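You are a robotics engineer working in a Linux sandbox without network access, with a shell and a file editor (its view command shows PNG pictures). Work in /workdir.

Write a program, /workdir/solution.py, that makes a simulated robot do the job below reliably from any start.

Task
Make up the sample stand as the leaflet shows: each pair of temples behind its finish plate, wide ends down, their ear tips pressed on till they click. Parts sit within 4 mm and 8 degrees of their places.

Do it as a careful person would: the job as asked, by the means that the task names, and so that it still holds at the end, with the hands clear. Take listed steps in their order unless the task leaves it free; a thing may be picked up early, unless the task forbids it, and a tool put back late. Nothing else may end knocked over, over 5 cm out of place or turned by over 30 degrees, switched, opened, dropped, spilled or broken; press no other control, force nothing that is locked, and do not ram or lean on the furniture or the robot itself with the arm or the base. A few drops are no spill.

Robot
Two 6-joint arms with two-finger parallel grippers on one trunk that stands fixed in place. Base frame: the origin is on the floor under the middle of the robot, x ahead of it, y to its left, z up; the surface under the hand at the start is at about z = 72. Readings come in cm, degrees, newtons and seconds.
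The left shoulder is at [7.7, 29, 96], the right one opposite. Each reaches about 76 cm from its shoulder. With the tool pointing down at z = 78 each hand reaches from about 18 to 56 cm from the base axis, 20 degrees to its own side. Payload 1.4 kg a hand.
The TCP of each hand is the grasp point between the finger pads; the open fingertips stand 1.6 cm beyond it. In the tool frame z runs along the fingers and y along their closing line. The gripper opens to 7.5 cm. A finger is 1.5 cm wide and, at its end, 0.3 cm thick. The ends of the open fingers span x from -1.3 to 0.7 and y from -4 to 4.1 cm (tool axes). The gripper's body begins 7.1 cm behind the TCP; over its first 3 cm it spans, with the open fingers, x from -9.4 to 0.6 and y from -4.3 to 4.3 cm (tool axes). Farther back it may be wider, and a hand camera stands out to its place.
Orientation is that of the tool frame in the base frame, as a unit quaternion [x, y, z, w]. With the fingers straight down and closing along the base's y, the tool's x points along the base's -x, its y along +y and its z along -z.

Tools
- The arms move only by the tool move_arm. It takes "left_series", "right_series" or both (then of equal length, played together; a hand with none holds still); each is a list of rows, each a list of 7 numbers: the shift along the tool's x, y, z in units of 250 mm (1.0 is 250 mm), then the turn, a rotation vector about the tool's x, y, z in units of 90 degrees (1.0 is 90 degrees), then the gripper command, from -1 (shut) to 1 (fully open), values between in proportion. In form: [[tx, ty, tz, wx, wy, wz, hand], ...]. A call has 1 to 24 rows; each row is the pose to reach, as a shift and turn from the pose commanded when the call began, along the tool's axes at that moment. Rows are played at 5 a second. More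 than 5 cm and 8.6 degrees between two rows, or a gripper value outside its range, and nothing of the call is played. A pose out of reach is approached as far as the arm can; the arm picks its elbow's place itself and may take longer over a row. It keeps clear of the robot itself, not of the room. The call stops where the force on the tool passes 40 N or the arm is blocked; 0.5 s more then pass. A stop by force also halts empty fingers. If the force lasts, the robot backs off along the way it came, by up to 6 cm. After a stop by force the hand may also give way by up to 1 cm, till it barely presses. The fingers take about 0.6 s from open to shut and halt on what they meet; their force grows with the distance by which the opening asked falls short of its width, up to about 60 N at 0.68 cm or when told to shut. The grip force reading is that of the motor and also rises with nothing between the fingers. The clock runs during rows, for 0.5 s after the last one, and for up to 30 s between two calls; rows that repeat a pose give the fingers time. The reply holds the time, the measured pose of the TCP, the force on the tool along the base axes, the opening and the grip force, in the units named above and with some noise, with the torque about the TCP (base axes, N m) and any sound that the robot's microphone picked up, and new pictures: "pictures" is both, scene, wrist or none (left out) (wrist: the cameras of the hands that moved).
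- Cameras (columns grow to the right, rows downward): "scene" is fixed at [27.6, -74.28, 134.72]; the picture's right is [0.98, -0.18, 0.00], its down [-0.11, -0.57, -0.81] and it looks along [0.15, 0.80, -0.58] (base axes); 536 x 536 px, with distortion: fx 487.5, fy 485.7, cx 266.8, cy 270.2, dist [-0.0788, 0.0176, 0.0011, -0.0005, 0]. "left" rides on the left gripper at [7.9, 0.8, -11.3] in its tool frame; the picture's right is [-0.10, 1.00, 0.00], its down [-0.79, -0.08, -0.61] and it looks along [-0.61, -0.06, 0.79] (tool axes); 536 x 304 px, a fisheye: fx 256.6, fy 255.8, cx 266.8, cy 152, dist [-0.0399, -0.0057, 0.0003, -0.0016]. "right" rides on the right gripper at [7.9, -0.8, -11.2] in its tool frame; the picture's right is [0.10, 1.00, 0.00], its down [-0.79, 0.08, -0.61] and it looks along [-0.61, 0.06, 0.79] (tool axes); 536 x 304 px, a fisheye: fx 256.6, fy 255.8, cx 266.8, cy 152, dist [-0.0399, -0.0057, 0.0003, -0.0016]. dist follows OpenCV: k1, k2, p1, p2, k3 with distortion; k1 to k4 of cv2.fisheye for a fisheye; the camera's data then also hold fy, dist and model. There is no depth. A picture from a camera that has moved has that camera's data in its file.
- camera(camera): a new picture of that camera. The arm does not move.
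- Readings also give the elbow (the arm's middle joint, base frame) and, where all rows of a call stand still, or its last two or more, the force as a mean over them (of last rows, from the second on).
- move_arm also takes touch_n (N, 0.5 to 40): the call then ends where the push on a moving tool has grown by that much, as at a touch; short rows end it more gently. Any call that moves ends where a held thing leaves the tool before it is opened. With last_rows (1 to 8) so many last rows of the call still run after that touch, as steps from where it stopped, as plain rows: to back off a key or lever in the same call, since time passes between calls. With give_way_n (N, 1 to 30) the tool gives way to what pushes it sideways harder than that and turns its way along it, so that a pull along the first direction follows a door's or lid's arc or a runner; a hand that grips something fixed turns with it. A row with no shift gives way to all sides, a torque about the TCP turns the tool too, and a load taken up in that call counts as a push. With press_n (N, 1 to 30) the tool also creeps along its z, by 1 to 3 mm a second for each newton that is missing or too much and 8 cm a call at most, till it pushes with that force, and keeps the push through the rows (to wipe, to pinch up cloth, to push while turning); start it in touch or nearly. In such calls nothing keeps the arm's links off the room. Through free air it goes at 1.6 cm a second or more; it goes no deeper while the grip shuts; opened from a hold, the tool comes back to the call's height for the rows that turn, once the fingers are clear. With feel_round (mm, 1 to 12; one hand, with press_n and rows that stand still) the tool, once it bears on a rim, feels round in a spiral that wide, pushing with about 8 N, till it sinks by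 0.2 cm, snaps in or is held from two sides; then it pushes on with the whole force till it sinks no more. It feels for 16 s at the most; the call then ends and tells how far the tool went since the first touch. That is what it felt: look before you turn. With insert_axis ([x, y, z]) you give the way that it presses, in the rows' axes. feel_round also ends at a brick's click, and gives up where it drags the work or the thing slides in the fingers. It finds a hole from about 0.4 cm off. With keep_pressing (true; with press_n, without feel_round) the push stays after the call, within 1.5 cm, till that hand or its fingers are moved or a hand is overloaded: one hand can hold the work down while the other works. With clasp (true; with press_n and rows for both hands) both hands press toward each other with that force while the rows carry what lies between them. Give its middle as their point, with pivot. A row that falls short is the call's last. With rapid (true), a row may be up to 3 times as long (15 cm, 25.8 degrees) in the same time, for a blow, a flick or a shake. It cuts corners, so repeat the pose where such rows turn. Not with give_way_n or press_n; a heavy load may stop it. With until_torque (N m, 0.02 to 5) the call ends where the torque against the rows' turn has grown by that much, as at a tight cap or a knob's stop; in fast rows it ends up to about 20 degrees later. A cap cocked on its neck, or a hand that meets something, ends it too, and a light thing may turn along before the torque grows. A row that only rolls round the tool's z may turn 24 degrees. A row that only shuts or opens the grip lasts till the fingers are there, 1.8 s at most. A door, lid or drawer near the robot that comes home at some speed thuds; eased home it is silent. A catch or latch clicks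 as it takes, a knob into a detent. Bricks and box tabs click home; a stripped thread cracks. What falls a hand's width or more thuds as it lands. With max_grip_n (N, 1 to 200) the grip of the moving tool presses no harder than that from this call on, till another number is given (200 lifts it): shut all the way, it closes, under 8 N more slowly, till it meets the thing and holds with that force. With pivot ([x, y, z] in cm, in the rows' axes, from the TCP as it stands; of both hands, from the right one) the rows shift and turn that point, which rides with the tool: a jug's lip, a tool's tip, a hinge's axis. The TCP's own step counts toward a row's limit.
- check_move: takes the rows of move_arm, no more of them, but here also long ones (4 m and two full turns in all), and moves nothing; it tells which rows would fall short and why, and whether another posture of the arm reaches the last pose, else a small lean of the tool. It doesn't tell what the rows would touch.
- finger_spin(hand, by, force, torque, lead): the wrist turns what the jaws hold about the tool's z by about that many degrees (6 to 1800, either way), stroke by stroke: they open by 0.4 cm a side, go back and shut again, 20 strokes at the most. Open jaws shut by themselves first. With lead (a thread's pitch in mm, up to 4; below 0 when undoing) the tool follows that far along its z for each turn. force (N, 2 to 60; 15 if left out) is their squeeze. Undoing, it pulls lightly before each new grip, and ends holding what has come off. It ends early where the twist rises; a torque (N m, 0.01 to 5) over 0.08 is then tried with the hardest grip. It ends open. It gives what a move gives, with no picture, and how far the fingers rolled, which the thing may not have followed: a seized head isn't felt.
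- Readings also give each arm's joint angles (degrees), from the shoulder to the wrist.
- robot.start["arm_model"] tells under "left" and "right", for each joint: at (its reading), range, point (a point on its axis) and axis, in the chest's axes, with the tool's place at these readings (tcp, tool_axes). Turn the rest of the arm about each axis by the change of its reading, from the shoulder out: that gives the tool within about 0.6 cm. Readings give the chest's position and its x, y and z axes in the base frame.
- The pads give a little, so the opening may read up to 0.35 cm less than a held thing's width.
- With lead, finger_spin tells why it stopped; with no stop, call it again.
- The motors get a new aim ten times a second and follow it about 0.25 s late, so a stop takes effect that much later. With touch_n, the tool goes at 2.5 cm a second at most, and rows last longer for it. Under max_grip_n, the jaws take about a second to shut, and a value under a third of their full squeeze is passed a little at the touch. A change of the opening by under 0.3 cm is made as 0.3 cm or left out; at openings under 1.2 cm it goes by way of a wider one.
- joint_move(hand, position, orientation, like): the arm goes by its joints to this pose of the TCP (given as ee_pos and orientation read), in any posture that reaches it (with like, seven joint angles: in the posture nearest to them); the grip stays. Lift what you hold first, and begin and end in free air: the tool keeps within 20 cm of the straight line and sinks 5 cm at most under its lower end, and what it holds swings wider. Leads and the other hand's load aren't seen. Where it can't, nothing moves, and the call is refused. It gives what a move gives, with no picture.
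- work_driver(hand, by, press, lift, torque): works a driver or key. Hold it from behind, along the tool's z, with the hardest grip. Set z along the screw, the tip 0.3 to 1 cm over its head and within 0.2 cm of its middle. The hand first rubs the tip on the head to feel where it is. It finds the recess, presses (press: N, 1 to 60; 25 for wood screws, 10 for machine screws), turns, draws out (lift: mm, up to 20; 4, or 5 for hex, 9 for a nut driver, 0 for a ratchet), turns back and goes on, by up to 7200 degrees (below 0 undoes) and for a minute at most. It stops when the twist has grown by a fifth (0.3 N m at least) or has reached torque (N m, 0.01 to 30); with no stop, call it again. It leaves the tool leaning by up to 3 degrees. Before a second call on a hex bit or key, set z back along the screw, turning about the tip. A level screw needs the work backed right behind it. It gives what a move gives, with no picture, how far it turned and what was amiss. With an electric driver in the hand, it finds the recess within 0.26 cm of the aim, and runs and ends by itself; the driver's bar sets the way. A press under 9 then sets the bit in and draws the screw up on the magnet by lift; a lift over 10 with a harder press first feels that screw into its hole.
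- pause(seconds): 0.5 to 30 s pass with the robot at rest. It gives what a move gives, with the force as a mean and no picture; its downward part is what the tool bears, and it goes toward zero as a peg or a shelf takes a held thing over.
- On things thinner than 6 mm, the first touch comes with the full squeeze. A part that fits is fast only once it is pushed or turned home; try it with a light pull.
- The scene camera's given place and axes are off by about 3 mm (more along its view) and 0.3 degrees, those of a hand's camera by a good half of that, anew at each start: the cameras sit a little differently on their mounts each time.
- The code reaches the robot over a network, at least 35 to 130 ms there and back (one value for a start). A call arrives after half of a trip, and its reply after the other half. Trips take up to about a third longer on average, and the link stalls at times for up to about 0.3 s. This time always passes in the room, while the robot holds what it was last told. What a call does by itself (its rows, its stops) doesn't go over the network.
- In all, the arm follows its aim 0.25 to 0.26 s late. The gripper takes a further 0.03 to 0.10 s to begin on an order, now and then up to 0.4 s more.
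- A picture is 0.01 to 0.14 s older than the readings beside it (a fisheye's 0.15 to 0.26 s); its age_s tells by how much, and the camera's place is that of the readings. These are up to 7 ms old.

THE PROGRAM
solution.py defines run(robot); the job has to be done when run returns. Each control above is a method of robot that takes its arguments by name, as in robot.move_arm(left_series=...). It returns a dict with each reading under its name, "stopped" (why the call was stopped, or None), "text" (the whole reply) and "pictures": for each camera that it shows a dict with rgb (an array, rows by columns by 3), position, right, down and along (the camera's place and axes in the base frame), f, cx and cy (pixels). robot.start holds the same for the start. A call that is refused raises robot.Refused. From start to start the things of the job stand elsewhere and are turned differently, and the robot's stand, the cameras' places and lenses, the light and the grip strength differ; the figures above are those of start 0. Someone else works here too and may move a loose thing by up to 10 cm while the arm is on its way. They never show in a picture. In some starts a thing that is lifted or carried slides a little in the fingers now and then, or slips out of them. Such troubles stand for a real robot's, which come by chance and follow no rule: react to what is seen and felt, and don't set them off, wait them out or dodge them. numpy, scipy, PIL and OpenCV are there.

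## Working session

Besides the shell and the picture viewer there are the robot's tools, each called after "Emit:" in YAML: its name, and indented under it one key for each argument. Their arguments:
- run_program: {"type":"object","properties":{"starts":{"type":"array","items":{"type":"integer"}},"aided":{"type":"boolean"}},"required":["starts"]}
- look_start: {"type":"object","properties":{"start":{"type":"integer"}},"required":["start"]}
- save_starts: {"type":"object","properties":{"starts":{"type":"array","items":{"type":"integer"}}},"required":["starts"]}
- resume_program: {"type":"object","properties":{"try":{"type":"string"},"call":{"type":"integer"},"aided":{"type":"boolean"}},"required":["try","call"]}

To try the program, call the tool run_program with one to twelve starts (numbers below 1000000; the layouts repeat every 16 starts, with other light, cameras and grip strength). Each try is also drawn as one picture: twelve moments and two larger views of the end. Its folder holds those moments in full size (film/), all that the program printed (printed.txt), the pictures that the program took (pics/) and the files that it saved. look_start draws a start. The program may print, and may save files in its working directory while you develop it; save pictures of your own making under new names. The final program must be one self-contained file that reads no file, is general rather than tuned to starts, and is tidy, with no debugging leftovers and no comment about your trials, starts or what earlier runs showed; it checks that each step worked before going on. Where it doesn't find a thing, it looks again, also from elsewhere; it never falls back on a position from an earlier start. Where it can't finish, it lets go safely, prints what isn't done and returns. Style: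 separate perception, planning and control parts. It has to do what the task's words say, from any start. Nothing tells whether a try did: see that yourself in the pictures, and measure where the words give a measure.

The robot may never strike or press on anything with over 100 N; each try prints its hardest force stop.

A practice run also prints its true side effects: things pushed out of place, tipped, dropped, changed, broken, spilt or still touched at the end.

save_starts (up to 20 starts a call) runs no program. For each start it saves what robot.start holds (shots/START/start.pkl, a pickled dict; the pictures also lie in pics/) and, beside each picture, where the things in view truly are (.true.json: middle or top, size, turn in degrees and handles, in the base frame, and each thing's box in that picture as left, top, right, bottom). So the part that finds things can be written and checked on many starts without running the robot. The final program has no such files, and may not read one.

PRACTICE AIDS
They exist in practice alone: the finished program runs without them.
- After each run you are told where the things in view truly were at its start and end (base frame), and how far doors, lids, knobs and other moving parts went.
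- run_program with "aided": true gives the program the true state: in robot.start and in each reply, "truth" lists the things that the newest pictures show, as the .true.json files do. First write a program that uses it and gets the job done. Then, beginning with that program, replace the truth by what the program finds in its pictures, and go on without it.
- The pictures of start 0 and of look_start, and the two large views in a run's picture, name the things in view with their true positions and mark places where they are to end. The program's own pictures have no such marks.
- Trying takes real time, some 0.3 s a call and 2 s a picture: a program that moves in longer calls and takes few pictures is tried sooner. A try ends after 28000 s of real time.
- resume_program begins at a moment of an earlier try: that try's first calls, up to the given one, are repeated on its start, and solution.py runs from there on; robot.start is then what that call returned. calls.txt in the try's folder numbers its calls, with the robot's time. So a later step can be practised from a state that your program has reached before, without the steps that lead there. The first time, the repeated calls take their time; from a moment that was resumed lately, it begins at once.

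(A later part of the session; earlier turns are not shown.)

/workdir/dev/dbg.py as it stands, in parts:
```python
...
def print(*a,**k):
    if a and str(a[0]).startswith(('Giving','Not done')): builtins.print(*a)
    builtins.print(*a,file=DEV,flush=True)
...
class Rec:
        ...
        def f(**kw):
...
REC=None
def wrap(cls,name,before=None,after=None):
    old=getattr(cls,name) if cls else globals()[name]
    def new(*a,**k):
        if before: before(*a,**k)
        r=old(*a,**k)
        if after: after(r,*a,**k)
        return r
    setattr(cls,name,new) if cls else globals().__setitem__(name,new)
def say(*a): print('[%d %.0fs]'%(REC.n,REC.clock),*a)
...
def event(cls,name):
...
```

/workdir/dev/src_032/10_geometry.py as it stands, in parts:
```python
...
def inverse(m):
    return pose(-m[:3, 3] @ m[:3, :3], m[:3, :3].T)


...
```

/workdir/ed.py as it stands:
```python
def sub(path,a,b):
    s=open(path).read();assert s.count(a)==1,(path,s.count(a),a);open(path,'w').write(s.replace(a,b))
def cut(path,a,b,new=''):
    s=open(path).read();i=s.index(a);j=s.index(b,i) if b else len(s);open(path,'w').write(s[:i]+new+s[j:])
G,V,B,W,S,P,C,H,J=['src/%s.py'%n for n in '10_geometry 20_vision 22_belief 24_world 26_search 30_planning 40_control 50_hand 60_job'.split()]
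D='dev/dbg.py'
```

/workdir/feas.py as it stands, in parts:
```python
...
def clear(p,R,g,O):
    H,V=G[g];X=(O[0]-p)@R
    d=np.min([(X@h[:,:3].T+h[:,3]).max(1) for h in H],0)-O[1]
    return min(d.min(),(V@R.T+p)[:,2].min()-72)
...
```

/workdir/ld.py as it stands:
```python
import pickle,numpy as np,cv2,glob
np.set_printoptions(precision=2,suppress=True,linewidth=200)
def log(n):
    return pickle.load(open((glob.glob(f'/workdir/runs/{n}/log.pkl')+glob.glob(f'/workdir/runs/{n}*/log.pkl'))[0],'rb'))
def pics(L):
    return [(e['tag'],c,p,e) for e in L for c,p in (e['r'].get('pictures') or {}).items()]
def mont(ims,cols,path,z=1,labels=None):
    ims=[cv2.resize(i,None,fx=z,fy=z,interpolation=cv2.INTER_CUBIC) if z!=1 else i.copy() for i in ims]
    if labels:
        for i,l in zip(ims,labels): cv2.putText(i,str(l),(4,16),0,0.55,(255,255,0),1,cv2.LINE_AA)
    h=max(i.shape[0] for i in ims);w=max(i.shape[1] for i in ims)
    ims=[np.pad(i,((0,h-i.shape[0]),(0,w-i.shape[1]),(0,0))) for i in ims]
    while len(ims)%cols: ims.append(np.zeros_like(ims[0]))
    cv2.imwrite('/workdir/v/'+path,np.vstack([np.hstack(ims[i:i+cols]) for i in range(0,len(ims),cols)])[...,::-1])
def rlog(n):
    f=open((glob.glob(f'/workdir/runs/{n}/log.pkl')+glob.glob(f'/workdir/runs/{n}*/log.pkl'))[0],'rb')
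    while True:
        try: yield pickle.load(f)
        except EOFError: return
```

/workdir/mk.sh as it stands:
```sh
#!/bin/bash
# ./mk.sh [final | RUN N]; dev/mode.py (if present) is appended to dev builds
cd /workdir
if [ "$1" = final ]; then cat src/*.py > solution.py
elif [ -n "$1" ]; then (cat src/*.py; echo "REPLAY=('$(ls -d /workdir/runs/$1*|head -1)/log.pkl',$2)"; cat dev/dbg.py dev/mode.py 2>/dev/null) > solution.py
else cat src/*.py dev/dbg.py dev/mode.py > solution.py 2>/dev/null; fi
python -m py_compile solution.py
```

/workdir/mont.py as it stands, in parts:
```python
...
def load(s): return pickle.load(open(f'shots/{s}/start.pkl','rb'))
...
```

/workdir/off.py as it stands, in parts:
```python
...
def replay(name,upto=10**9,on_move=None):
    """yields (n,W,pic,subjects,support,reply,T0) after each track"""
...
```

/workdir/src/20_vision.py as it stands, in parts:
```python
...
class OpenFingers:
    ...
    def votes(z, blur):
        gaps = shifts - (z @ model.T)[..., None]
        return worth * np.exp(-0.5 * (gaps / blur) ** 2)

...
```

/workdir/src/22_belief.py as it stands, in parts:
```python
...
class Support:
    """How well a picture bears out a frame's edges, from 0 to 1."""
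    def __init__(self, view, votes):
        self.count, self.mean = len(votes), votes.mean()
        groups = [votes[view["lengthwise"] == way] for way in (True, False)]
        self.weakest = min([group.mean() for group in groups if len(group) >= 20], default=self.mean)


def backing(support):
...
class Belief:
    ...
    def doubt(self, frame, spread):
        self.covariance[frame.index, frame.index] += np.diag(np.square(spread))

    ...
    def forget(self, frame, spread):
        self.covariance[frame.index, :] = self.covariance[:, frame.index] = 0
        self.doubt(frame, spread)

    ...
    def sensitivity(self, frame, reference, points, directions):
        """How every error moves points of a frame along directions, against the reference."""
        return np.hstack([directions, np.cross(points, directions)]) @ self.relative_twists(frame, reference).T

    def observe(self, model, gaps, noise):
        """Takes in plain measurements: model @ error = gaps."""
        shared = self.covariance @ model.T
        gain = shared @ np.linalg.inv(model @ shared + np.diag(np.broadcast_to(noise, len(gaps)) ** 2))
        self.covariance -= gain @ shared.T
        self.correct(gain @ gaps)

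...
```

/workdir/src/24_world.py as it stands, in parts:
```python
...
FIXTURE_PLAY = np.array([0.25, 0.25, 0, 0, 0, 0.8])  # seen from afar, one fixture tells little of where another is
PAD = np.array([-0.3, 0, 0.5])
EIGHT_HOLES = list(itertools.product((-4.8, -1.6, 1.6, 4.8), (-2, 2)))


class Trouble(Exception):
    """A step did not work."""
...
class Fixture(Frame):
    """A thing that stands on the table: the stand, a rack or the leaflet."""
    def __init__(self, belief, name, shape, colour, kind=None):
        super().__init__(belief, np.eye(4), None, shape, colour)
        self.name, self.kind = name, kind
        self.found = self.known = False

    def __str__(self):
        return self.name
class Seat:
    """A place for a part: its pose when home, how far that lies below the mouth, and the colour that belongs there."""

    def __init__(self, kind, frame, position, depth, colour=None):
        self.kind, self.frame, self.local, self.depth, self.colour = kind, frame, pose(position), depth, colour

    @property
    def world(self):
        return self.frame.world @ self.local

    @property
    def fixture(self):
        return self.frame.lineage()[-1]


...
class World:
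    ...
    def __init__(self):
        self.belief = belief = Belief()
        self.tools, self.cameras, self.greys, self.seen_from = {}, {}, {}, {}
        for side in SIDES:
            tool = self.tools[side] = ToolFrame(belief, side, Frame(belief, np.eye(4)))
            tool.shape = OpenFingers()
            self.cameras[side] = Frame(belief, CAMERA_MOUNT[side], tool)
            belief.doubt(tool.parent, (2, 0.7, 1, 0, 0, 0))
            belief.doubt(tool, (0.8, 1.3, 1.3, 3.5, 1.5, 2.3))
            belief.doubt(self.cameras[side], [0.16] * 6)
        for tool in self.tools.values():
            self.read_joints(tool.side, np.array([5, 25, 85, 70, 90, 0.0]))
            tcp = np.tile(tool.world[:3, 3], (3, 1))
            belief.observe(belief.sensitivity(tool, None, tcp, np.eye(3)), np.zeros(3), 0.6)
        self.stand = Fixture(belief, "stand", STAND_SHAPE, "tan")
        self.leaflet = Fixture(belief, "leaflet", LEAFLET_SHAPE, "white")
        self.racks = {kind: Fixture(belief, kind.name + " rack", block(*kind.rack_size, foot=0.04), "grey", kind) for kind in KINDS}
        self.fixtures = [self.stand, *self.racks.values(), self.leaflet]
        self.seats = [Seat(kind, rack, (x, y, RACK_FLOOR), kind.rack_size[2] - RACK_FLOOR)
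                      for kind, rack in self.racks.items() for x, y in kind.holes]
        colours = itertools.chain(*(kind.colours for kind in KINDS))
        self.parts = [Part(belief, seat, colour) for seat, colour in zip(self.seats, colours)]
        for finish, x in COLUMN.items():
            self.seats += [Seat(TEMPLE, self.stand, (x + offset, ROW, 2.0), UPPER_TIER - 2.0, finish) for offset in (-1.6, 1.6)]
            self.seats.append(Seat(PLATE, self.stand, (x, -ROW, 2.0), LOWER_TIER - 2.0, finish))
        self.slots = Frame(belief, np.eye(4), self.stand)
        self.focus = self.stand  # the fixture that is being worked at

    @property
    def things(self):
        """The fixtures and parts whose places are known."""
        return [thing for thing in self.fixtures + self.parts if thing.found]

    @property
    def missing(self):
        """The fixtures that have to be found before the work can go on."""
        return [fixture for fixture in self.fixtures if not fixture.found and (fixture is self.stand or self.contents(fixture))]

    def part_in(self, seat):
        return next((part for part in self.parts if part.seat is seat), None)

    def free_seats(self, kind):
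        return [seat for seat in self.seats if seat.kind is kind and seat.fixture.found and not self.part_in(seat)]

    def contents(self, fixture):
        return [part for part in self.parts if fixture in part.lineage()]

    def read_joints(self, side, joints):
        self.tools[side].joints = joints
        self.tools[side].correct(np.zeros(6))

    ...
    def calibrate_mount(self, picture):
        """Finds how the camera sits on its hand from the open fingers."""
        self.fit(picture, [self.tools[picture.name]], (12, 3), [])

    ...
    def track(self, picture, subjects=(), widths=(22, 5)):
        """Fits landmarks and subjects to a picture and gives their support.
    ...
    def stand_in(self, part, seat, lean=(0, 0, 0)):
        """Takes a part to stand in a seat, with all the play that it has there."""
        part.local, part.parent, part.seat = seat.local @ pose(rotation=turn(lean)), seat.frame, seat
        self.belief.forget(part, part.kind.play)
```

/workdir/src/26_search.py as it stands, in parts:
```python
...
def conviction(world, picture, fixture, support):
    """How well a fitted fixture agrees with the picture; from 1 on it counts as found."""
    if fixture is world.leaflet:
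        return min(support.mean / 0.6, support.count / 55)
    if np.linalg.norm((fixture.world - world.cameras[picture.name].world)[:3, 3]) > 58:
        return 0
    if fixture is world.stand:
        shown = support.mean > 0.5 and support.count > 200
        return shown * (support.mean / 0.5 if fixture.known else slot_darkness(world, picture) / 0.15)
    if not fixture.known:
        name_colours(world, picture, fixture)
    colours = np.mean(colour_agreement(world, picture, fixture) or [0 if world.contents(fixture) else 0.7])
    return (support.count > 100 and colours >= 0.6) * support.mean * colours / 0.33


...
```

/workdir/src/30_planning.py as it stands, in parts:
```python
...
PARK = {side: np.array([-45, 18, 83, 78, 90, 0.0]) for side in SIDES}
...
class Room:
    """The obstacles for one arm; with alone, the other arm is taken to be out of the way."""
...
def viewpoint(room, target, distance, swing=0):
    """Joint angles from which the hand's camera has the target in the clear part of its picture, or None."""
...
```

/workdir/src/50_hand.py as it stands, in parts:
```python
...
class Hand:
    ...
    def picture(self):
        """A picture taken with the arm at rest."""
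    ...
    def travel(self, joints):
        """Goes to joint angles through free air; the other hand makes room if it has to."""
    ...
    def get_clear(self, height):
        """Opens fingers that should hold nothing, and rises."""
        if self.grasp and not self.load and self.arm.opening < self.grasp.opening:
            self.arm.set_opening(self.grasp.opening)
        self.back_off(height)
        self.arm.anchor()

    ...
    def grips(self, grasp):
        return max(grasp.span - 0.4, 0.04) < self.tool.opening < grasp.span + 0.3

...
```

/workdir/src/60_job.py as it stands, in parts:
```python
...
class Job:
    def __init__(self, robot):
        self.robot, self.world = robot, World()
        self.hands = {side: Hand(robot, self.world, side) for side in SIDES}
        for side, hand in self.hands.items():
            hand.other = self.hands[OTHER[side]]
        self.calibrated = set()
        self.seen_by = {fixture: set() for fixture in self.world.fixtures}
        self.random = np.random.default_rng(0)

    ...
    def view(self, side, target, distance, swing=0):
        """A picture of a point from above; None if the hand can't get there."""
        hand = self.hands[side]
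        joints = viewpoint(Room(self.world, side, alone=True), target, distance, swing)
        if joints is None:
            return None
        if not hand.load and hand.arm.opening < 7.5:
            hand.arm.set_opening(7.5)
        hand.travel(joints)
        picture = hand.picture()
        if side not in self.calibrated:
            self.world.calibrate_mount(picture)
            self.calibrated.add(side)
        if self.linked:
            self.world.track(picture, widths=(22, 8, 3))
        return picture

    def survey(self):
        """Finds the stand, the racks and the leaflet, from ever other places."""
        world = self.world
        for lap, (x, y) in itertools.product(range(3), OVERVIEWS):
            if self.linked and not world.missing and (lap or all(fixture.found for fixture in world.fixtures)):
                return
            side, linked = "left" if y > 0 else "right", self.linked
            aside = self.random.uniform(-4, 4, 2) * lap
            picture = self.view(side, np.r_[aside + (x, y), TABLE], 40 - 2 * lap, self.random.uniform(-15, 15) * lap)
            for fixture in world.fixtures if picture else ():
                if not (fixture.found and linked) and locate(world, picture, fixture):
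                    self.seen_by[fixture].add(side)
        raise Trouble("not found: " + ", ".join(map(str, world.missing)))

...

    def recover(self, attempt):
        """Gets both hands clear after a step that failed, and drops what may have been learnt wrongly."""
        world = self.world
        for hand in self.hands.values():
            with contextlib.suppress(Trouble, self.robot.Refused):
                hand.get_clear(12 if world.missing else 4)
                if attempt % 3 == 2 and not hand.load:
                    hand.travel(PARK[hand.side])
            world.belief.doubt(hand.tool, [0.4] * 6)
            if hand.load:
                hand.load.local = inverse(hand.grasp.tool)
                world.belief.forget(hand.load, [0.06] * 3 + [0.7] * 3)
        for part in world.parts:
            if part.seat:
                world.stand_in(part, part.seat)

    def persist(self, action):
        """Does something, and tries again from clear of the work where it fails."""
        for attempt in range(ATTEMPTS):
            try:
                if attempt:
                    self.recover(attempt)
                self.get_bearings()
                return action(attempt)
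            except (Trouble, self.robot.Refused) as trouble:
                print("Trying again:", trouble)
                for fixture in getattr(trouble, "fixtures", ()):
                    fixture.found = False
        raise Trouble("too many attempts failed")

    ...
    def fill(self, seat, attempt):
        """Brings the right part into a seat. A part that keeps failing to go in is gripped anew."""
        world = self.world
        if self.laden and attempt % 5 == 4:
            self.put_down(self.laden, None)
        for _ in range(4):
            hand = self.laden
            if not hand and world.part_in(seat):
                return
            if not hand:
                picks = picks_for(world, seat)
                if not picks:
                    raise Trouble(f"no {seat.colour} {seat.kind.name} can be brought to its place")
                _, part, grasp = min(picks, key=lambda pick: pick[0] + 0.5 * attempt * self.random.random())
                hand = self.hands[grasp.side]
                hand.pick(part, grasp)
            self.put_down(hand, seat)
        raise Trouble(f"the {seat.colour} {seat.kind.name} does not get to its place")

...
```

View /workdir/v/a.png

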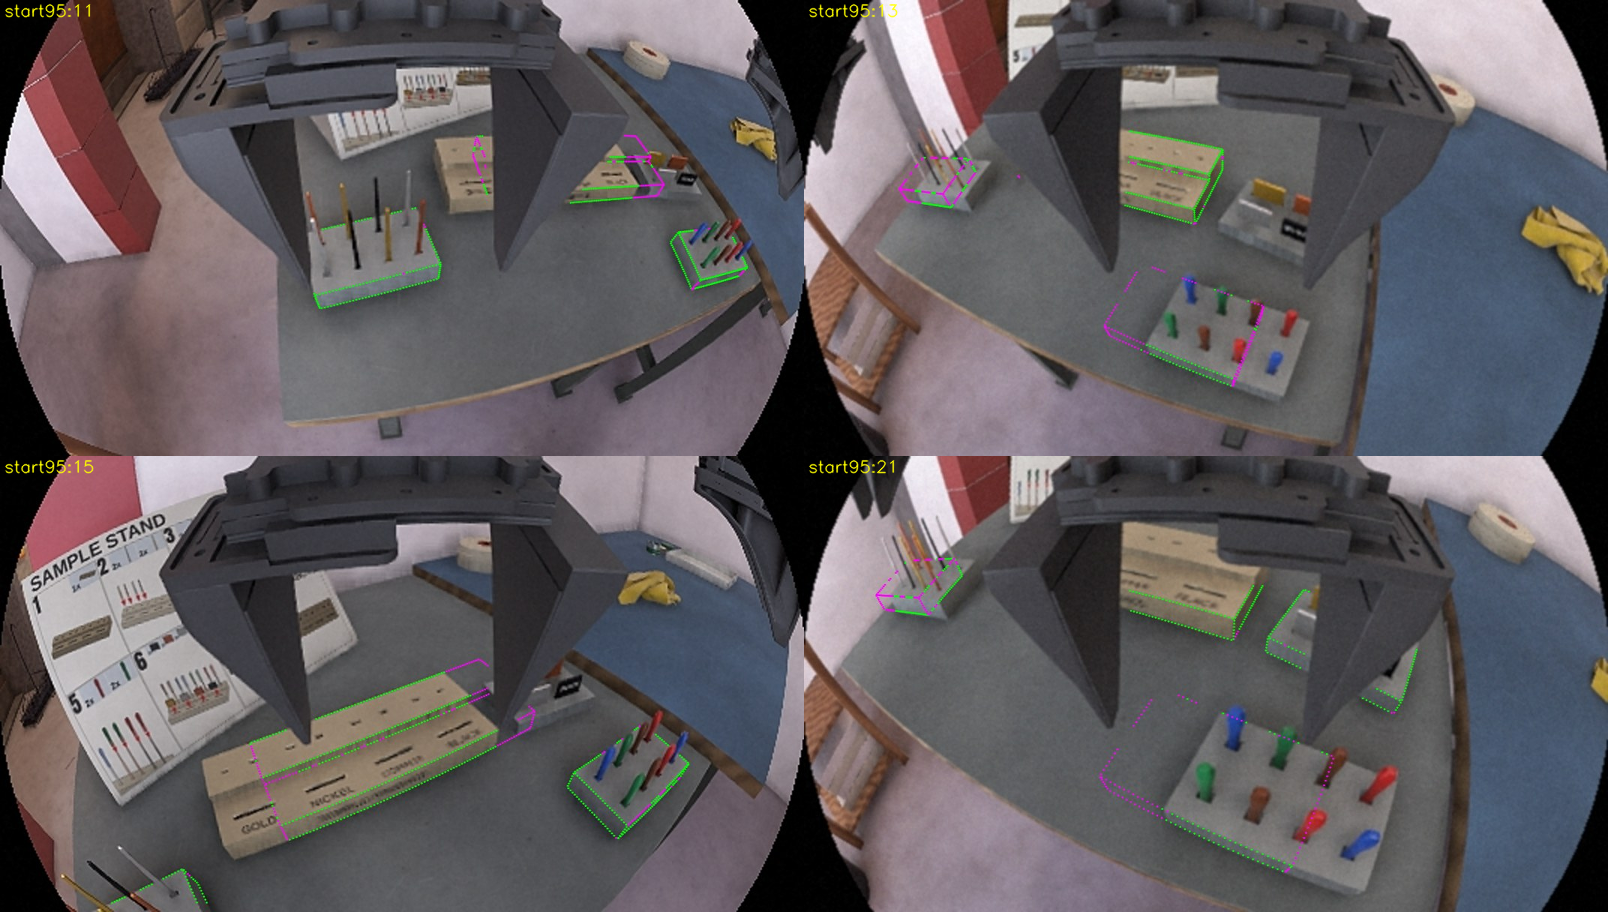

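```bash
cd /workdir && cat > t63.py <<'E'
"""supports at every successful locate: t63.py RUNS"""
from off import *
_S=Support.__init__
def ini(self,view,votes):
    _S(self,view,votes);self.g=[(round(float(votes[view["lengthwise"]==w].mean()),2) if (view["lengthwise"]==w).any() else 0,int((view["lengthwise"]==w).sum())) for w in (True,False)]
Support.__init__=ini
_c=conviction;_l=locate;SEEN=[]
def conviction(W,pic,f,s):
    r=_c(W,pic,f,s);SEEN.append((r,s.g));return r
def locate(W,pic,f):
    SEEN.clear();r=_l(W,pic,f)
    if r and f is not W.leaflet: OUT.append('%s %s %.1f %s'%(pic.name[0],f.name[:3],*max(SEEN,key=lambda s:s[0])))
    return r
for name in sys.argv[1:]:
    OUT=[]
    for x in replay(name,22): pass
    print(name[-2:],' | '.join(OUT).replace('(','').replace(')','').replace(', ',','))
E
R=$(cd runs; ls -d 032_* 027_*); A=$(echo "$R" | head -12); B=$(echo "$R" | tail -12); (timeout 550 python t63.py $A > /tmp/a.txt 2>&1 & timeout 550 python t63.py $B > /tmp/b.txt 2>&1; wait); cat /tmp/a.txt /tmp/b.txt | cut -c1-230
```

```text
64 
65 
67 
68 
70 
72 
73 
74 
75 
77 
78 
79 
80 
81 
85 
86 
87 
88 
89 
90 
91 
92 
93 
95 
```

```bash
cd /workdir && sed -i 's/^for name in sys.argv/import off;off.conviction=conviction;off.locate=locate\nfor name in sys.argv/' t63.py; R=$(cd runs; ls -d 032_* 027_*); A=$(echo "$R" | head -12); B=$(echo "$R" | tail -12); (timeout 550 python t63.py $A > /tmp/a.txt 2>&1 & timeout 550 python t63.py $B > /tmp/b.txt 2>&1; wait); cat /tmp/a.txt /tmp/b.txt | cut -c1-230
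```

```text
64 l sta 3.1 [0.63,317,0.79,59] | l tem 1.7 [0.79,62,0.75,68] | l ear 1.4 [0.63,91,0.56,74] | r sta 3.1 [0.62,317,0.72,48] | r tem 1.3 [0.71,85,0.56,66] | r pla 1.9 [0.65,78,0.63,84]
65 l sta 4.4 [0.59,393,0.93,56] | l ear 2.3 [0.9,76,0.7,74] | r sta 3.0 [0.58,291,0.7,97] | r pla 1.5 [0.49,105,0.52,81] | l tem 2.0 [0.7,104,0.89,54]
67 l sta 3.7 [0.55,368,0.89,49] | l tem 1.4 [0.69,86,0.57,73] | l ear 1.2 [0.5,98,0.47,75] | r sta 3.2 [0.6,310,0.52,90] | r pla 2.1 [0.64,80,0.84,52] | r pla 1.4 [0.46,105,0.57,80]
68 l sta 3.2 [0.66,316,0.8,99] | r sta 3.5 [0.59,382,0.73,95] | r ear 2.2 [0.7,99,0.8,58]
70 l sta 4.1 [0.55,330,0.52,37] | l ear 1.4 [0.79,76,0.44,74] | r sta 3.7 [0.63,330,0.81,72] | r pla 2.1 [0.63,80,0.84,56] | l tem 1.6 [0.61,98,0.85,54]
72 l sta 2.4 [0.69,373,0.65,38] | l tem 1.9 [0.63,103,0.92,56] | r sta 2.3 [0.68,324,0.89,74] | r ear 1.9 [0.64,98,0.69,80] | r pla 1.3 [0.45,81,0.47,79]
73 l sta 5.4 [0.6,322,0.93,74] | l tem 1.4 [0.75,100,0.57,83] | l ear 1.9 [0.69,79,0.58,55] | l pla 1.7 [0.56,46,0.59,61] | r sta 4.8 [0.87,172,0.71,81] | r ear 2.4 [0.75,92,0.91,45] | r pla 2.1 [0.64,60,0.85,55] | r pla 1.9 [0.57
74 l sta 5.1 [0.7,312,0.88,37] | l ear 1.8 [0.66,93,0.55,78] | r sta 3.0 [0.69,366,0.92,74] | r pla 2.1 [0.63,77,0.92,51] | l tem 1.7 [0.69,95,0.64,84] | r pla 1.9 [0.6,80,0.69,84]
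75 l sta 5.6 [0.56,382,0.74,99] | l ear 1.5 [0.54,93,0.57,74] | l pla 1.3 [0.79,78,0.52,64] | r sta 3.5 [0.57,393,0.88,70] | l tem 1.9 [0.68,104,0.93,57]
77 l tem 1.5 [0.72,100,0.58,84] | l ear 1.9 [0.72,76,0.51,34] | r sta 2.7 [0.58,225,0.66,76] | r ear 2.3 [0.71,97,0.86,58] | l pla 1.8 [0.69,70,0.58,70] | r pla 1.7 [0.64,79,0.55,70]
78 l sta 4.6 [0.7,383,0.79,86] | l tem 1.6 [0.65,103,0.69,85] | l ear 1.6 [0.68,88,0.43,69] | r sta 3.8 [0.65,342,0.76,74] | r pla 1.8 [0.52,79,0.71,84] | r pla 1.9 [0.57,66,0.77,39] | l pla 1.4 [0.5,87,0.5,74]
79 l sta 1.8 [0.56,335,0.92,71] | l tem 1.9 [0.72,93,0.7,88] | l ear 1.3 [0.48,77,0.63,59] | r sta 1.6 [0.52,350,0.94,20] | r pla 2.1 [0.63,79,0.89,56] | l tem 1.8 [0.67,96,0.89,39] | r sta 1.6 [0.62,131,0.57,76] | r ear 2.2 [0.69
80 l sta 3.6 [0.55,320,0.72,61] | l tem 1.7 [0.72,59,0.76,67] | l ear 1.5 [0.64,91,0.55,74] | r sta 3.2 [0.57,321,0.69,51] | r pla 1.8 [0.62,79,0.59,84]
81 l sta 4.3 [0.6,394,0.95,56] | l ear 2.3 [0.93,76,0.72,74] | r sta 3.7 [0.6,296,0.67,95] | r pla 1.4 [0.51,105,0.5,81] | l tem 2.0 [0.69,104,0.9,55]
85 l sta 2.2 [0.63,342,0.81,113] | l tem 2.0 [0.72,95,0.9,43] | l ear 1.7 [0.65,78,0.65,60] | r sta 1.6 [0.59,344,0.67,6] | r tem 1.1 [0.46,76,0.16,31]
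86 l sta 4.7 [0.62,328,0.49,37] | l ear 1.5 [0.76,76,0.48,74] | r sta 4.8 [0.64,331,0.84,72] | r pla 2.3 [0.7,80,0.88,56] | l tem 1.8 [0.62,98,0.87,55]
87 l sta 2.2 [0.72,330,0,0] | l ear 1.4 [0.56,76,0.42,32] | r sta 1.9 [0.64,341,0.75,53] | r ear 2.3 [0.72,98,0.84,55] | r pla 1.4 [0.52,79,0.45,80] | l tem 1.9 [0.72,103,0.88,56]
88 l sta 2.6 [0.67,351,0.65,26] | l tem 2.1 [0.71,103,0.92,56] | r sta 2.6 [0.64,330,0.92,74] | r ear 2.2 [0.77,94,0.71,80] | r pla 1.7 [0.66,76,0.49,81]
89 l sta 4.3 [0.63,320,0.91,74] | l tem 1.1 [0.63,104,0.51,84] | l ear 1.7 [0.62,78,0.53,45] | r sta 4.7 [0.87,169,0.66,81] | r ear 2.4 [0.77,93,0.9,45]
90 l sta 5.8 [0.68,384,0.89,46] | l ear 1.7 [0.7,93,0.5,78] | r sta 2.7 [0.71,365,0.87,74] | r pla 2.1 [0.62,76,0.86,55] | l tem 1.7 [0.64,95,0.6,82]
91 l sta 5.2 [0.58,378,0.72,94] | l ear 1.5 [0.54,95,0.6,75] | l pla 1.1 [0.75,79,0.39,68] | r sta 3.8 [0.56,393,0.86,70] | l tem 2.0 [0.7,105,0.94,57]
92 l sta 2.9 [0.57,336,0.78,80] | l ear 1.2 [0.58,76,0.54,60] | r sta 3.2 [0.58,320,0.71,71] | r ear 2.2 [0.77,53,0.7,67] | r pla 2.1 [0.64,80,0.8,84]
93 l sta 2.5 [0.52,387,0.93,62] | l tem 1.3 [0.76,100,0.58,84] | l ear 1.5 [0.54,76,0.52,37] | r sta 2.4 [0.58,217,0.66,76] | r ear 2.1 [0.61,96,0.89,56] | r pla 1.6 [0.64,79,0.5,70]
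95 l sta 1.8 [0.59,361,0.13,20] | l tem 1.9 [0.64,91,0.74,83] | l ear 1.7 [0.65,78,0.64,61] | r sta 1.5 [0.57,337,0.9,19] | r pla 2.1 [0.64,79,0.87,56]
```

```bash
cd /workdir && cat > /tmp/e.py <<'E'
from ed import *
sub(B,'''default=self.mean)
''','''default=self.mean)
        self.pinned = all(group.sum() > max(10, 0.35 * len(group)) for group in groups)  # by its sides and by its ends
''')
sub(S,'''    if np.linalg.norm((fixture.world - world.cameras[picture.name].world)[:3, 3]) > 58:''','''    if not support.pinned or np.linalg.norm((fixture.world - world.cameras[picture.name].world)[:3, 3]) > 58:''')
cut(W,'            belief.doubt(tool.parent, (2, 0.7','        self.stand = Fixture(','''            belief.doubt(self.cameras[side], [0.16] * 6)
''')
sub(W,'''        self.focus = self.stand  # the fixture that is being worked at
''','''        self.focus = self.stand  # the fixture that is being worked at
        self.forget_places()

    def forget_places(self):
        """Drops all that has been learnt of the arms' errors and of where the fixtures stand."""
        belief = self.belief
        for fixture in self.fixtures:
            fixture.found, fixture.seen_by = False, ()
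        for side, tool in self.tools.items():
            joints, tool.offsets, tool.parent.local = tool.joints, np.zeros(6), np.eye(4)
            belief.forget(tool.parent, (2, 0.7, 1, 0, 0, 0))
            belief.forget(tool, (0.8, 1.3, 1.3, 3.5, 1.5, 2.3))
            self.read_joints(side, MID_POSTURE)
            tcp = np.tile(tool.world[:3, 3], (3, 1))
            belief.observe(belief.sensitivity(tool, None, tcp, np.eye(3)), np.zeros(3), 0.6)
            self.read_joints(side, joints)

    @property
    def linked(self):
        """Whether both hands have seen the same thing, so that each knows where the other's finds lie."""
        return any(len(set(fixture.seen_by)) == 2 for fixture in self.fixtures if fixture is not self.leaflet)
''')
sub(W,'''PAD = np.array([-0.3, 0, 0.5])
''','''PAD = np.array([-0.3, 0, 0.5])
MID_POSTURE = np.array([5, 25, 85, 70, 90, 0.0])  # the readings place the tool best around here
''')
sub(W,'''        self.found = self.known = False
''','''        self.found = self.known = False
        self.seen_by = ()
''')
sub(J,'''        self.seen_by = {fixture: set() for fixture in self.world.fixtures}
''','')
cut(J,'''    @property
    def linked(self):''','''    @property
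    def laden''','')
s=open(J).read().replace('self.linked','world.linked').replace('self.seen_by[fixture].add(side)','fixture.seen_by += (side,)');open(J,'w').write(s)
sub(J,'''        hand = self.hands[side]
        joints = viewpoint(Room(self.world, side, alone=True), target, distance, swing)''','''        hand, world = self.hands[side], self.world
        joints = viewpoint(Room(world, side, alone=True), target, distance, swing)''')
sub(J,'self.world.calibrate_mount(picture)','world.calibrate_mount(picture)')
sub(J,'self.world.track(picture, widths=(22, 8, 3))','world.track(picture, widths=(22, 8, 3))')
cut(J,'    def recover(self','    def persist(','''    def recover(self, attempt):
        """Gets both hands clear after a step that failed, and drops what may have been learnt wrongly."""
        world, afresh = self.world, attempt % 6 == 4
        for hand in self.hands.values():
            with contextlib.suppress(Trouble, self.robot.Refused):
                hand.get_clear(14 if afresh or world.missing else 4)
                if attempt % 3 == 2 and not hand.load:
                    hand.travel(PARK[hand.side])
            world.belief.doubt(hand.tool, [0.4] * 6)
            if hand.load:
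                hand.load.local = inverse(hand.grasp.tool)
                world.belief.forget(hand.load, [0.06] * 3 + [0.7] * 3)
        for part in world.parts:
            if part.seat:
                world.stand_in(part, part.seat)
        if afresh:
            world.forget_places()

''')
sub(J,'if self.laden and attempt % 5 == 4:','if self.laden and attempt % 6 == 5:')
E
PYTHONPATH=. python /tmp/e.py && sed -n '/^class World/,/def things/p' src/24_world.py && cat sim.py | head -60
```

```text
class World:
    """What is known of the arms, the stand, the racks and the parts."""

    def __init__(self):
        self.belief = belief = Belief()
        self.tools, self.cameras, self.greys, self.seen_from = {}, {}, {}, {}
        for side in SIDES:
            tool = self.tools[side] = ToolFrame(belief, side, Frame(belief, np.eye(4)))
            tool.shape = OpenFingers()
            self.cameras[side] = Frame(belief, CAMERA_MOUNT[side], tool)
            belief.doubt(self.cameras[side], [0.16] * 6)
        self.stand = Fixture(belief, "stand", STAND_SHAPE, "tan")
        self.leaflet = Fixture(belief, "leaflet", LEAFLET_SHAPE, "white")
        self.racks = {kind: Fixture(belief, kind.name + " rack", block(*kind.rack_size, foot=0.04), "grey", kind) for kind in KINDS}
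        self.fixtures = [self.stand, *self.racks.values(), self.leaflet]
        self.seats = [Seat(kind, rack, (x, y, RACK_FLOOR), kind.rack_size[2] - RACK_FLOOR)
                      for kind, rack in self.racks.items() for x, y in kind.holes]
        colours = itertools.chain(*(kind.colours for kind in KINDS))
        self.parts = [Part(belief, seat, colour) for seat, colour in zip(self.seats, colours)]
        for finish, x in COLUMN.items():
            self.seats += [Seat(TEMPLE, self.stand, (x + offset, ROW, 2.0), UPPER_TIER - 2.0, finish) for offset in (-1.6, 1.6)]
            self.seats.append(Seat(PLATE, self.stand, (x, -ROW, 2.0), LOWER_TIER - 2.0, finish))
        self.slots = Frame(belief, np.eye(4), self.stand)
        self.focus = self.stand  # the fixture that is being worked at
        self.forget_places()

    def forget_places(self):
        """Drops all that has been learnt of the arms' errors and of where the fixtures stand."""
        belief = self.belief
        for fixture in self.fixtures:
            fixture.found, fixture.seen_by = False, ()
        for side, tool in self.tools.items():
            joints, tool.offsets, tool.parent.local = tool.joints, np.zeros(6), np.eye(4)
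            belief.forget(tool.parent, (2, 0.7, 1, 0, 0, 0))
            belief.forget(tool, (0.8, 1.3, 1.3, 3.5, 1.5, 2.3))
            self.read_joints(side, MID_POSTURE)
            tcp = np.tile(tool.world[:3, 3], (3, 1))
            belief.observe(belief.sensitivity(tool, None, tcp, np.eye(3)), np.zeros(3), 0.6)
            self.read_joints(side, joints)

    @property
    def linked(self):
        """Whether both hands have seen the same thing, so that each knows where the other's finds lie."""
        return any(len(set(fixture.seen_by)) == 2 for fixture in self.fixtures if fixture is not self.leaflet)

    @property
    def things(self):
"""kinematic dry run with perfect perception: python sim.py layout..."""
import os;os.environ['OMP_NUM_THREADS']='1';os.environ['OPENBLAS_NUM_THREADS']='1'
import glob,sys,pickle,time
for _f in sorted(glob.glob('/workdir/src/*.py'))+['/workdir/dev/layouts.py']: exec(compile(open(_f).read(),_f,'exec'))
np.set_printoptions(precision=2,suppress=True,linewidth=200)
TEM=[('gold',-1.6,2),('gold',1.6,-2),('nickel',-4.8,-2),('nickel',4.8,2),('copper',4.8,-2),('copper',-4.8,2),('black',1.6,2),('black',-1.6,-2)]
TIPS=[('brown',-1.6,-2),('brown',1.6,2),('blue',-4.8,2),('blue',4.8,-2),('green',-4.8,-2),('green',-1.6,2),('red',1.6,-2),('red',4.8,2)]
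PLA=[('gold',-2.7,2),('nickel',-2.7,-2),('copper',2.7,2),('black',2.7,-2)]
def from_layout(W,lay):
    P=lambda k:pose((*lay[k][:2],72),about(2,lay[k][2]))
    for f,k,tab in((W.stand,'stand',0),(W.racks[TEMPLE],'temple',TEM),(W.racks[TIP],'tip',TIPS),(W.racks[PLATE],'plate',PLA)):
        f.local=P(k);f.found=f.known=True
        for p in W.contents(f): p.colour=[n for n,x,y in tab if abs(x-p.local[0,3])+abs(y-p.local[1,3])<.1][0]
    W.leaflet.found=True;W.leaflet.local=pose((max(lay['stand'][0]+14.5,lay['plate'][0]+8),lay['stand'][1]-3,72),about(2,-84))
    if lay['stand'][2]>0: W.leaflet.local[0,3]=max(lay['stand'][0]+21,65)
class Fake:
    class Refused(Exception): pass
    def __init__(s):
        s.q={h:np.array([10,15,85,80,90,10.]) for h in SIDES};s.cmd={h:forward(h,s.q[h]) for h in s.q};s.w={h:7.5 for h in s.q};s.t=0;s.start=s.reply()
    def reply(s):
        r=dict(stopped=None,text='',pictures={},clock=s.t)
        for h,q in s.q.items():
            T=forward(h,q);r[h+'_ee_pos']=T[:3,3].tolist();r[h+'_orientation']=Rotation.from_matrix(T[:3,:3]).as_quat().tolist();r[h+'_joint angles']=np.insert(q,2,0).tolist()
            r[h+'_grip_width']=max(s.w[h],.3)
        return r
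    def move_arm(s,**kw):
        for h in s.q:
            rows=kw.get(h+'_series')
            if not rows: continue
            assert len(rows)<=24;base=s.cmd[h]
            for r in rows:
                T=base@pose(np.array(r[:3])*25,turn(np.array(r[3:6])*90));d=inverse(s.cmd[h])@T
                assert np.linalg.norm(d[:3,3])<=5 and np.linalg.norm(turn_of(d))<=8.6 and -1<=r[6]<=1
                s.cmd[h]=T;a=joints_for(h,T);s.w[h]=(r[6]+1)*3.75;s.t+=.2
                if a is None: print('short');continue
                s.q[h]=a+SAG
        s.t+=.5;return s.reply()
    def joint_move(s,hand,position,orientation,like=None):
        s.cmd[hand]=pose(position,Rotation.from_quat(orientation).as_matrix());return s.reply()
Hand.look=lambda s,*a,**k:None;LAG=LAG*1e-3;LAG_PER_LEVER*=0;LARGEST_PULSE*=0;Hand.grips=lambda s,g:True;Fitting.press_on=lambda s,*a:None;Job.get_bearings=lambda s:None
def _sl(h,g,p):
    print("turn",h.side,g[:3,3],heading(p[0]),heading(p[-1]));h.world.stand.local=p[-1]
Hand.slide_stand=_sl
_pf=picks_for;OUT=[]
def picks_for(W,seat):
    r=_pf(W,seat)
    if r: OUT.append('%s%s%d/%d/%d:%.1f'%(r[0][1].colour[:2],r[0][2].side[0].upper(),r[0][2].yaw,r[0][2].pitch,r[0][2].depth,r[0][0]))
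    return r
_d=Fitting.dip
def d(f):
    OUT[-1]+='|%d'%f.arm.joints[2];_d(f);return True
Fitting.dip=d
_w=Hand.watch_from
def w(h,*a):
    r=_w(h,*a)
    if not r: OUT[-1]+='!V'
    return r
Hand.watch_from=w;World.fit=lambda *a:0;Hand.picture=lambda s:None;World.track=lambda s,*a,**k:{}
if os.environ.get('LEAN'): sway=lambda p:1
Hand.expect=lambda *a,**k:0
```

```bash
cd /workdir && cat > dev/mode.py <<'E'
ATTEMPTS=8
wrap(Hand,'check_grip',lambda h:h.grips(h.grasp) or say('DROP',h.load,h.tool.opening,[t for t in REC.last.get('truth',[]) if t['tilt']>10]))
wrap(Fitting,'hover',after=lambda r,f,o:print('   q',f.arm.joints.round()))
event(World,'forget_places')
COUNT=[0];FORCE=[];JOB=[]
def _init(r,J,robot):
    JOB.append(J);S=[t['centre'][:2] for t in robot.start.get('truth',[]) if t['name']=='sample stand']
    if S and tuple(S[0]) in ((47.5,1.9),(43.9,-3.6),(50.3,2.8)): FORCE.extend((6,12,19))
wrap(Job,'__init__',after=_init)
def _force(f):
    COUNT[0]+=1
    if COUNT[0] in FORCE: say('FORCED RESET');JOB[0].recover(4);raise Trouble('forced')
wrap(Fitting,'call_watcher',_force)
E
./mk.sh && (LEAN=1 timeout 560 python sim.py 5 6 > /tmp/a.txt 2>&1 & LEAN=1 timeout 560 python sim.py 15 10 > /tmp/b.txt 2>&1; wait); cat /tmp/a.txt /tmp/b.txt | cut -c1-700
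```

```text
FAIL a temple still leans in its slot
5 cpu 108 sim 1001 goR90/60/1:9.7 niR90/56/1:3.6 coR90/52/1:2.8 blR90/44/1:2.6 niL90/56/5:2.8|61 niL90/48/2:5.5|52 goL90/52/5:2.3|72 goL90/40/4:3.6|55 blR90/60/5:3.1|73 blL90/20/2:8.6|93 blR90/60/5:3.2|68 coR90/60/5:2.9|60 coL90/64/5:3.6|60 brL90/52/2:2.3|72 brL90/56/2:4.2|73 blL90/52/2:3.1|55 blL90/64/2:3.6|68 grL90/64/2:3.3|55 grR90/56/2:4.4|45 reR90/60/2:2.7|63 reR90/56/2:2.5|62 goR90/60/1:9.7|60 goL90/48/1:2.0|90 niR90/56/1:3.6|54 coR90/52/1:2.2|69 blR90/44/1:1.9|71 Sr180/30/r-35|47 Sr180/36/r-35|45 Sr176/42/r-35|45 Sl0/36/r35|47 Sl4/54/r21|46 Sl4/54/r21|51 Sl4/48/r21|51 Sl4/66/r14|46
FAIL a temple still leans in its slot
6 cpu 180 sim 1012 goR180/40/1:2.9 niR180/36/1:2.5 coR180/28/1:2.5 blR180/12/1:2.3 goL0/32/2:3.5|51 goL0/32/2:3.1|68 niL90/40/4:2.0|64 niL90/28/2:1.7|69 blL90/16/5:0.9|110 blL90/24/2:1.3|103 coL90/24/5:1.0|95 coL90/20/2:1.4|78 brR90/36/2:2.0|65 brR90/32/2:1.7|70 blR90/24/2:1.5|71 blR90/20/2:1.4|73 reR90/16/2:1.1|92 reR90/16/2:1.2!V|89 grR90/16/2:1.1|83 grR90/16/2:1.2|77 blR180/16/1:2.5|80 coR180/28/1:2.8|79 niR180/36/1:2.7|75 goR180/40/1:3.0|65 Sl180/24/r0|112 Sr180/36/r0|63 Sl180/18/r0|98 Sr180/36/r0|71 Sl180/24/r0|96 Sl180/30/r0|73 Sl180/18/r0|78 Sl180/24/r0|74
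FAIL a temple still leans in its slot
15 cpu 128 sim 1024 goR90/52/1:9.0 niR90/52/1:5.4 coR90/52/1:2.8 blR90/40/1:2.5 niL90/56/5:2.7|62 niL90/48/2:5.6|51 goL90/52/5:2.2|69 goL90/44/2:4.5|55 blL90/72/5:9.6|34 blL90/24/4:10.3|96 blL90/68/5:5.1|45 coL90/64/5:3.7|54 coL90/60/5:3.3|58 brL90/56/2:2.7|73 brR90/20/2:8.1|114 brL90/60/2:2.8|76 blL90/56/2:3.3|63 blL90/68/2:7.0|75 grL90/64/2:3.0|60 grR90/56/2:3.9|50 reR90/56/2:2.6|63 reR90/56/2:2.3|70 goR90/52/1:9.0|70 goL90/52/1:2.2|92 niR90/52/1:5.4|39 coR90/48/1:2.2|64 blR90/40/1:1.8|70!V Sr176/66/r-14|43 Sr176/54/r-21|48 Sr176/60/r-21|47 Sr176/54/r-28|49 Sl4/54/r28|45 Sl4/48/r28|46 Sl4/42/r28|47 Sl4/36/r28|46
FAIL a temple still leans in its slot
10 cpu 115 sim 888 goR90/40/1:2.4 niR90/40/1:2.4 coR90/40/1:2.4 blR90/40/1:2.4 niL90/28/4:1.4|76 niL90/24/2:1.5|83 goL90/20/2:1.4|93 goL90/20/2:1.5|102 blL180/36/2:4.7|46 blL180/32/2:3.2|54 coL180/28/4:2.2|68 coL90/40/4:2.0|64 brL90/36/2:1.8|106 brR90/48/2:2.2|76 blL90/40/2:2.1|86 blL90/48/2:2.2!V|78 grR90/44/2:1.9|71 grR90/44/2:2.1|70 reR90/48/2:2.0|74 reR90/48/2:2.1|70 goR90/40/1:2.4|91 niR90/40/1:2.4|95 coR90/40/1:1.8|94 blR90/40/1:1.7|89 Sl0/42/r0|55 Sl0/36/r0|58 Sl0/36/r0|75 Sl0/30/r0|76 Sl0/24/r0|80 Sl0/24/r0|90 Sl0/18/r0|93 Sl0/24/r0|107
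```

```bash
cd /workdir; rm -rf dev/src_033; cp -r src dev/src_033; df -h . | tail -1; du -sh runs
```

```text
/dev/vda        252G   16G   66G  20% /
14G	runs
```

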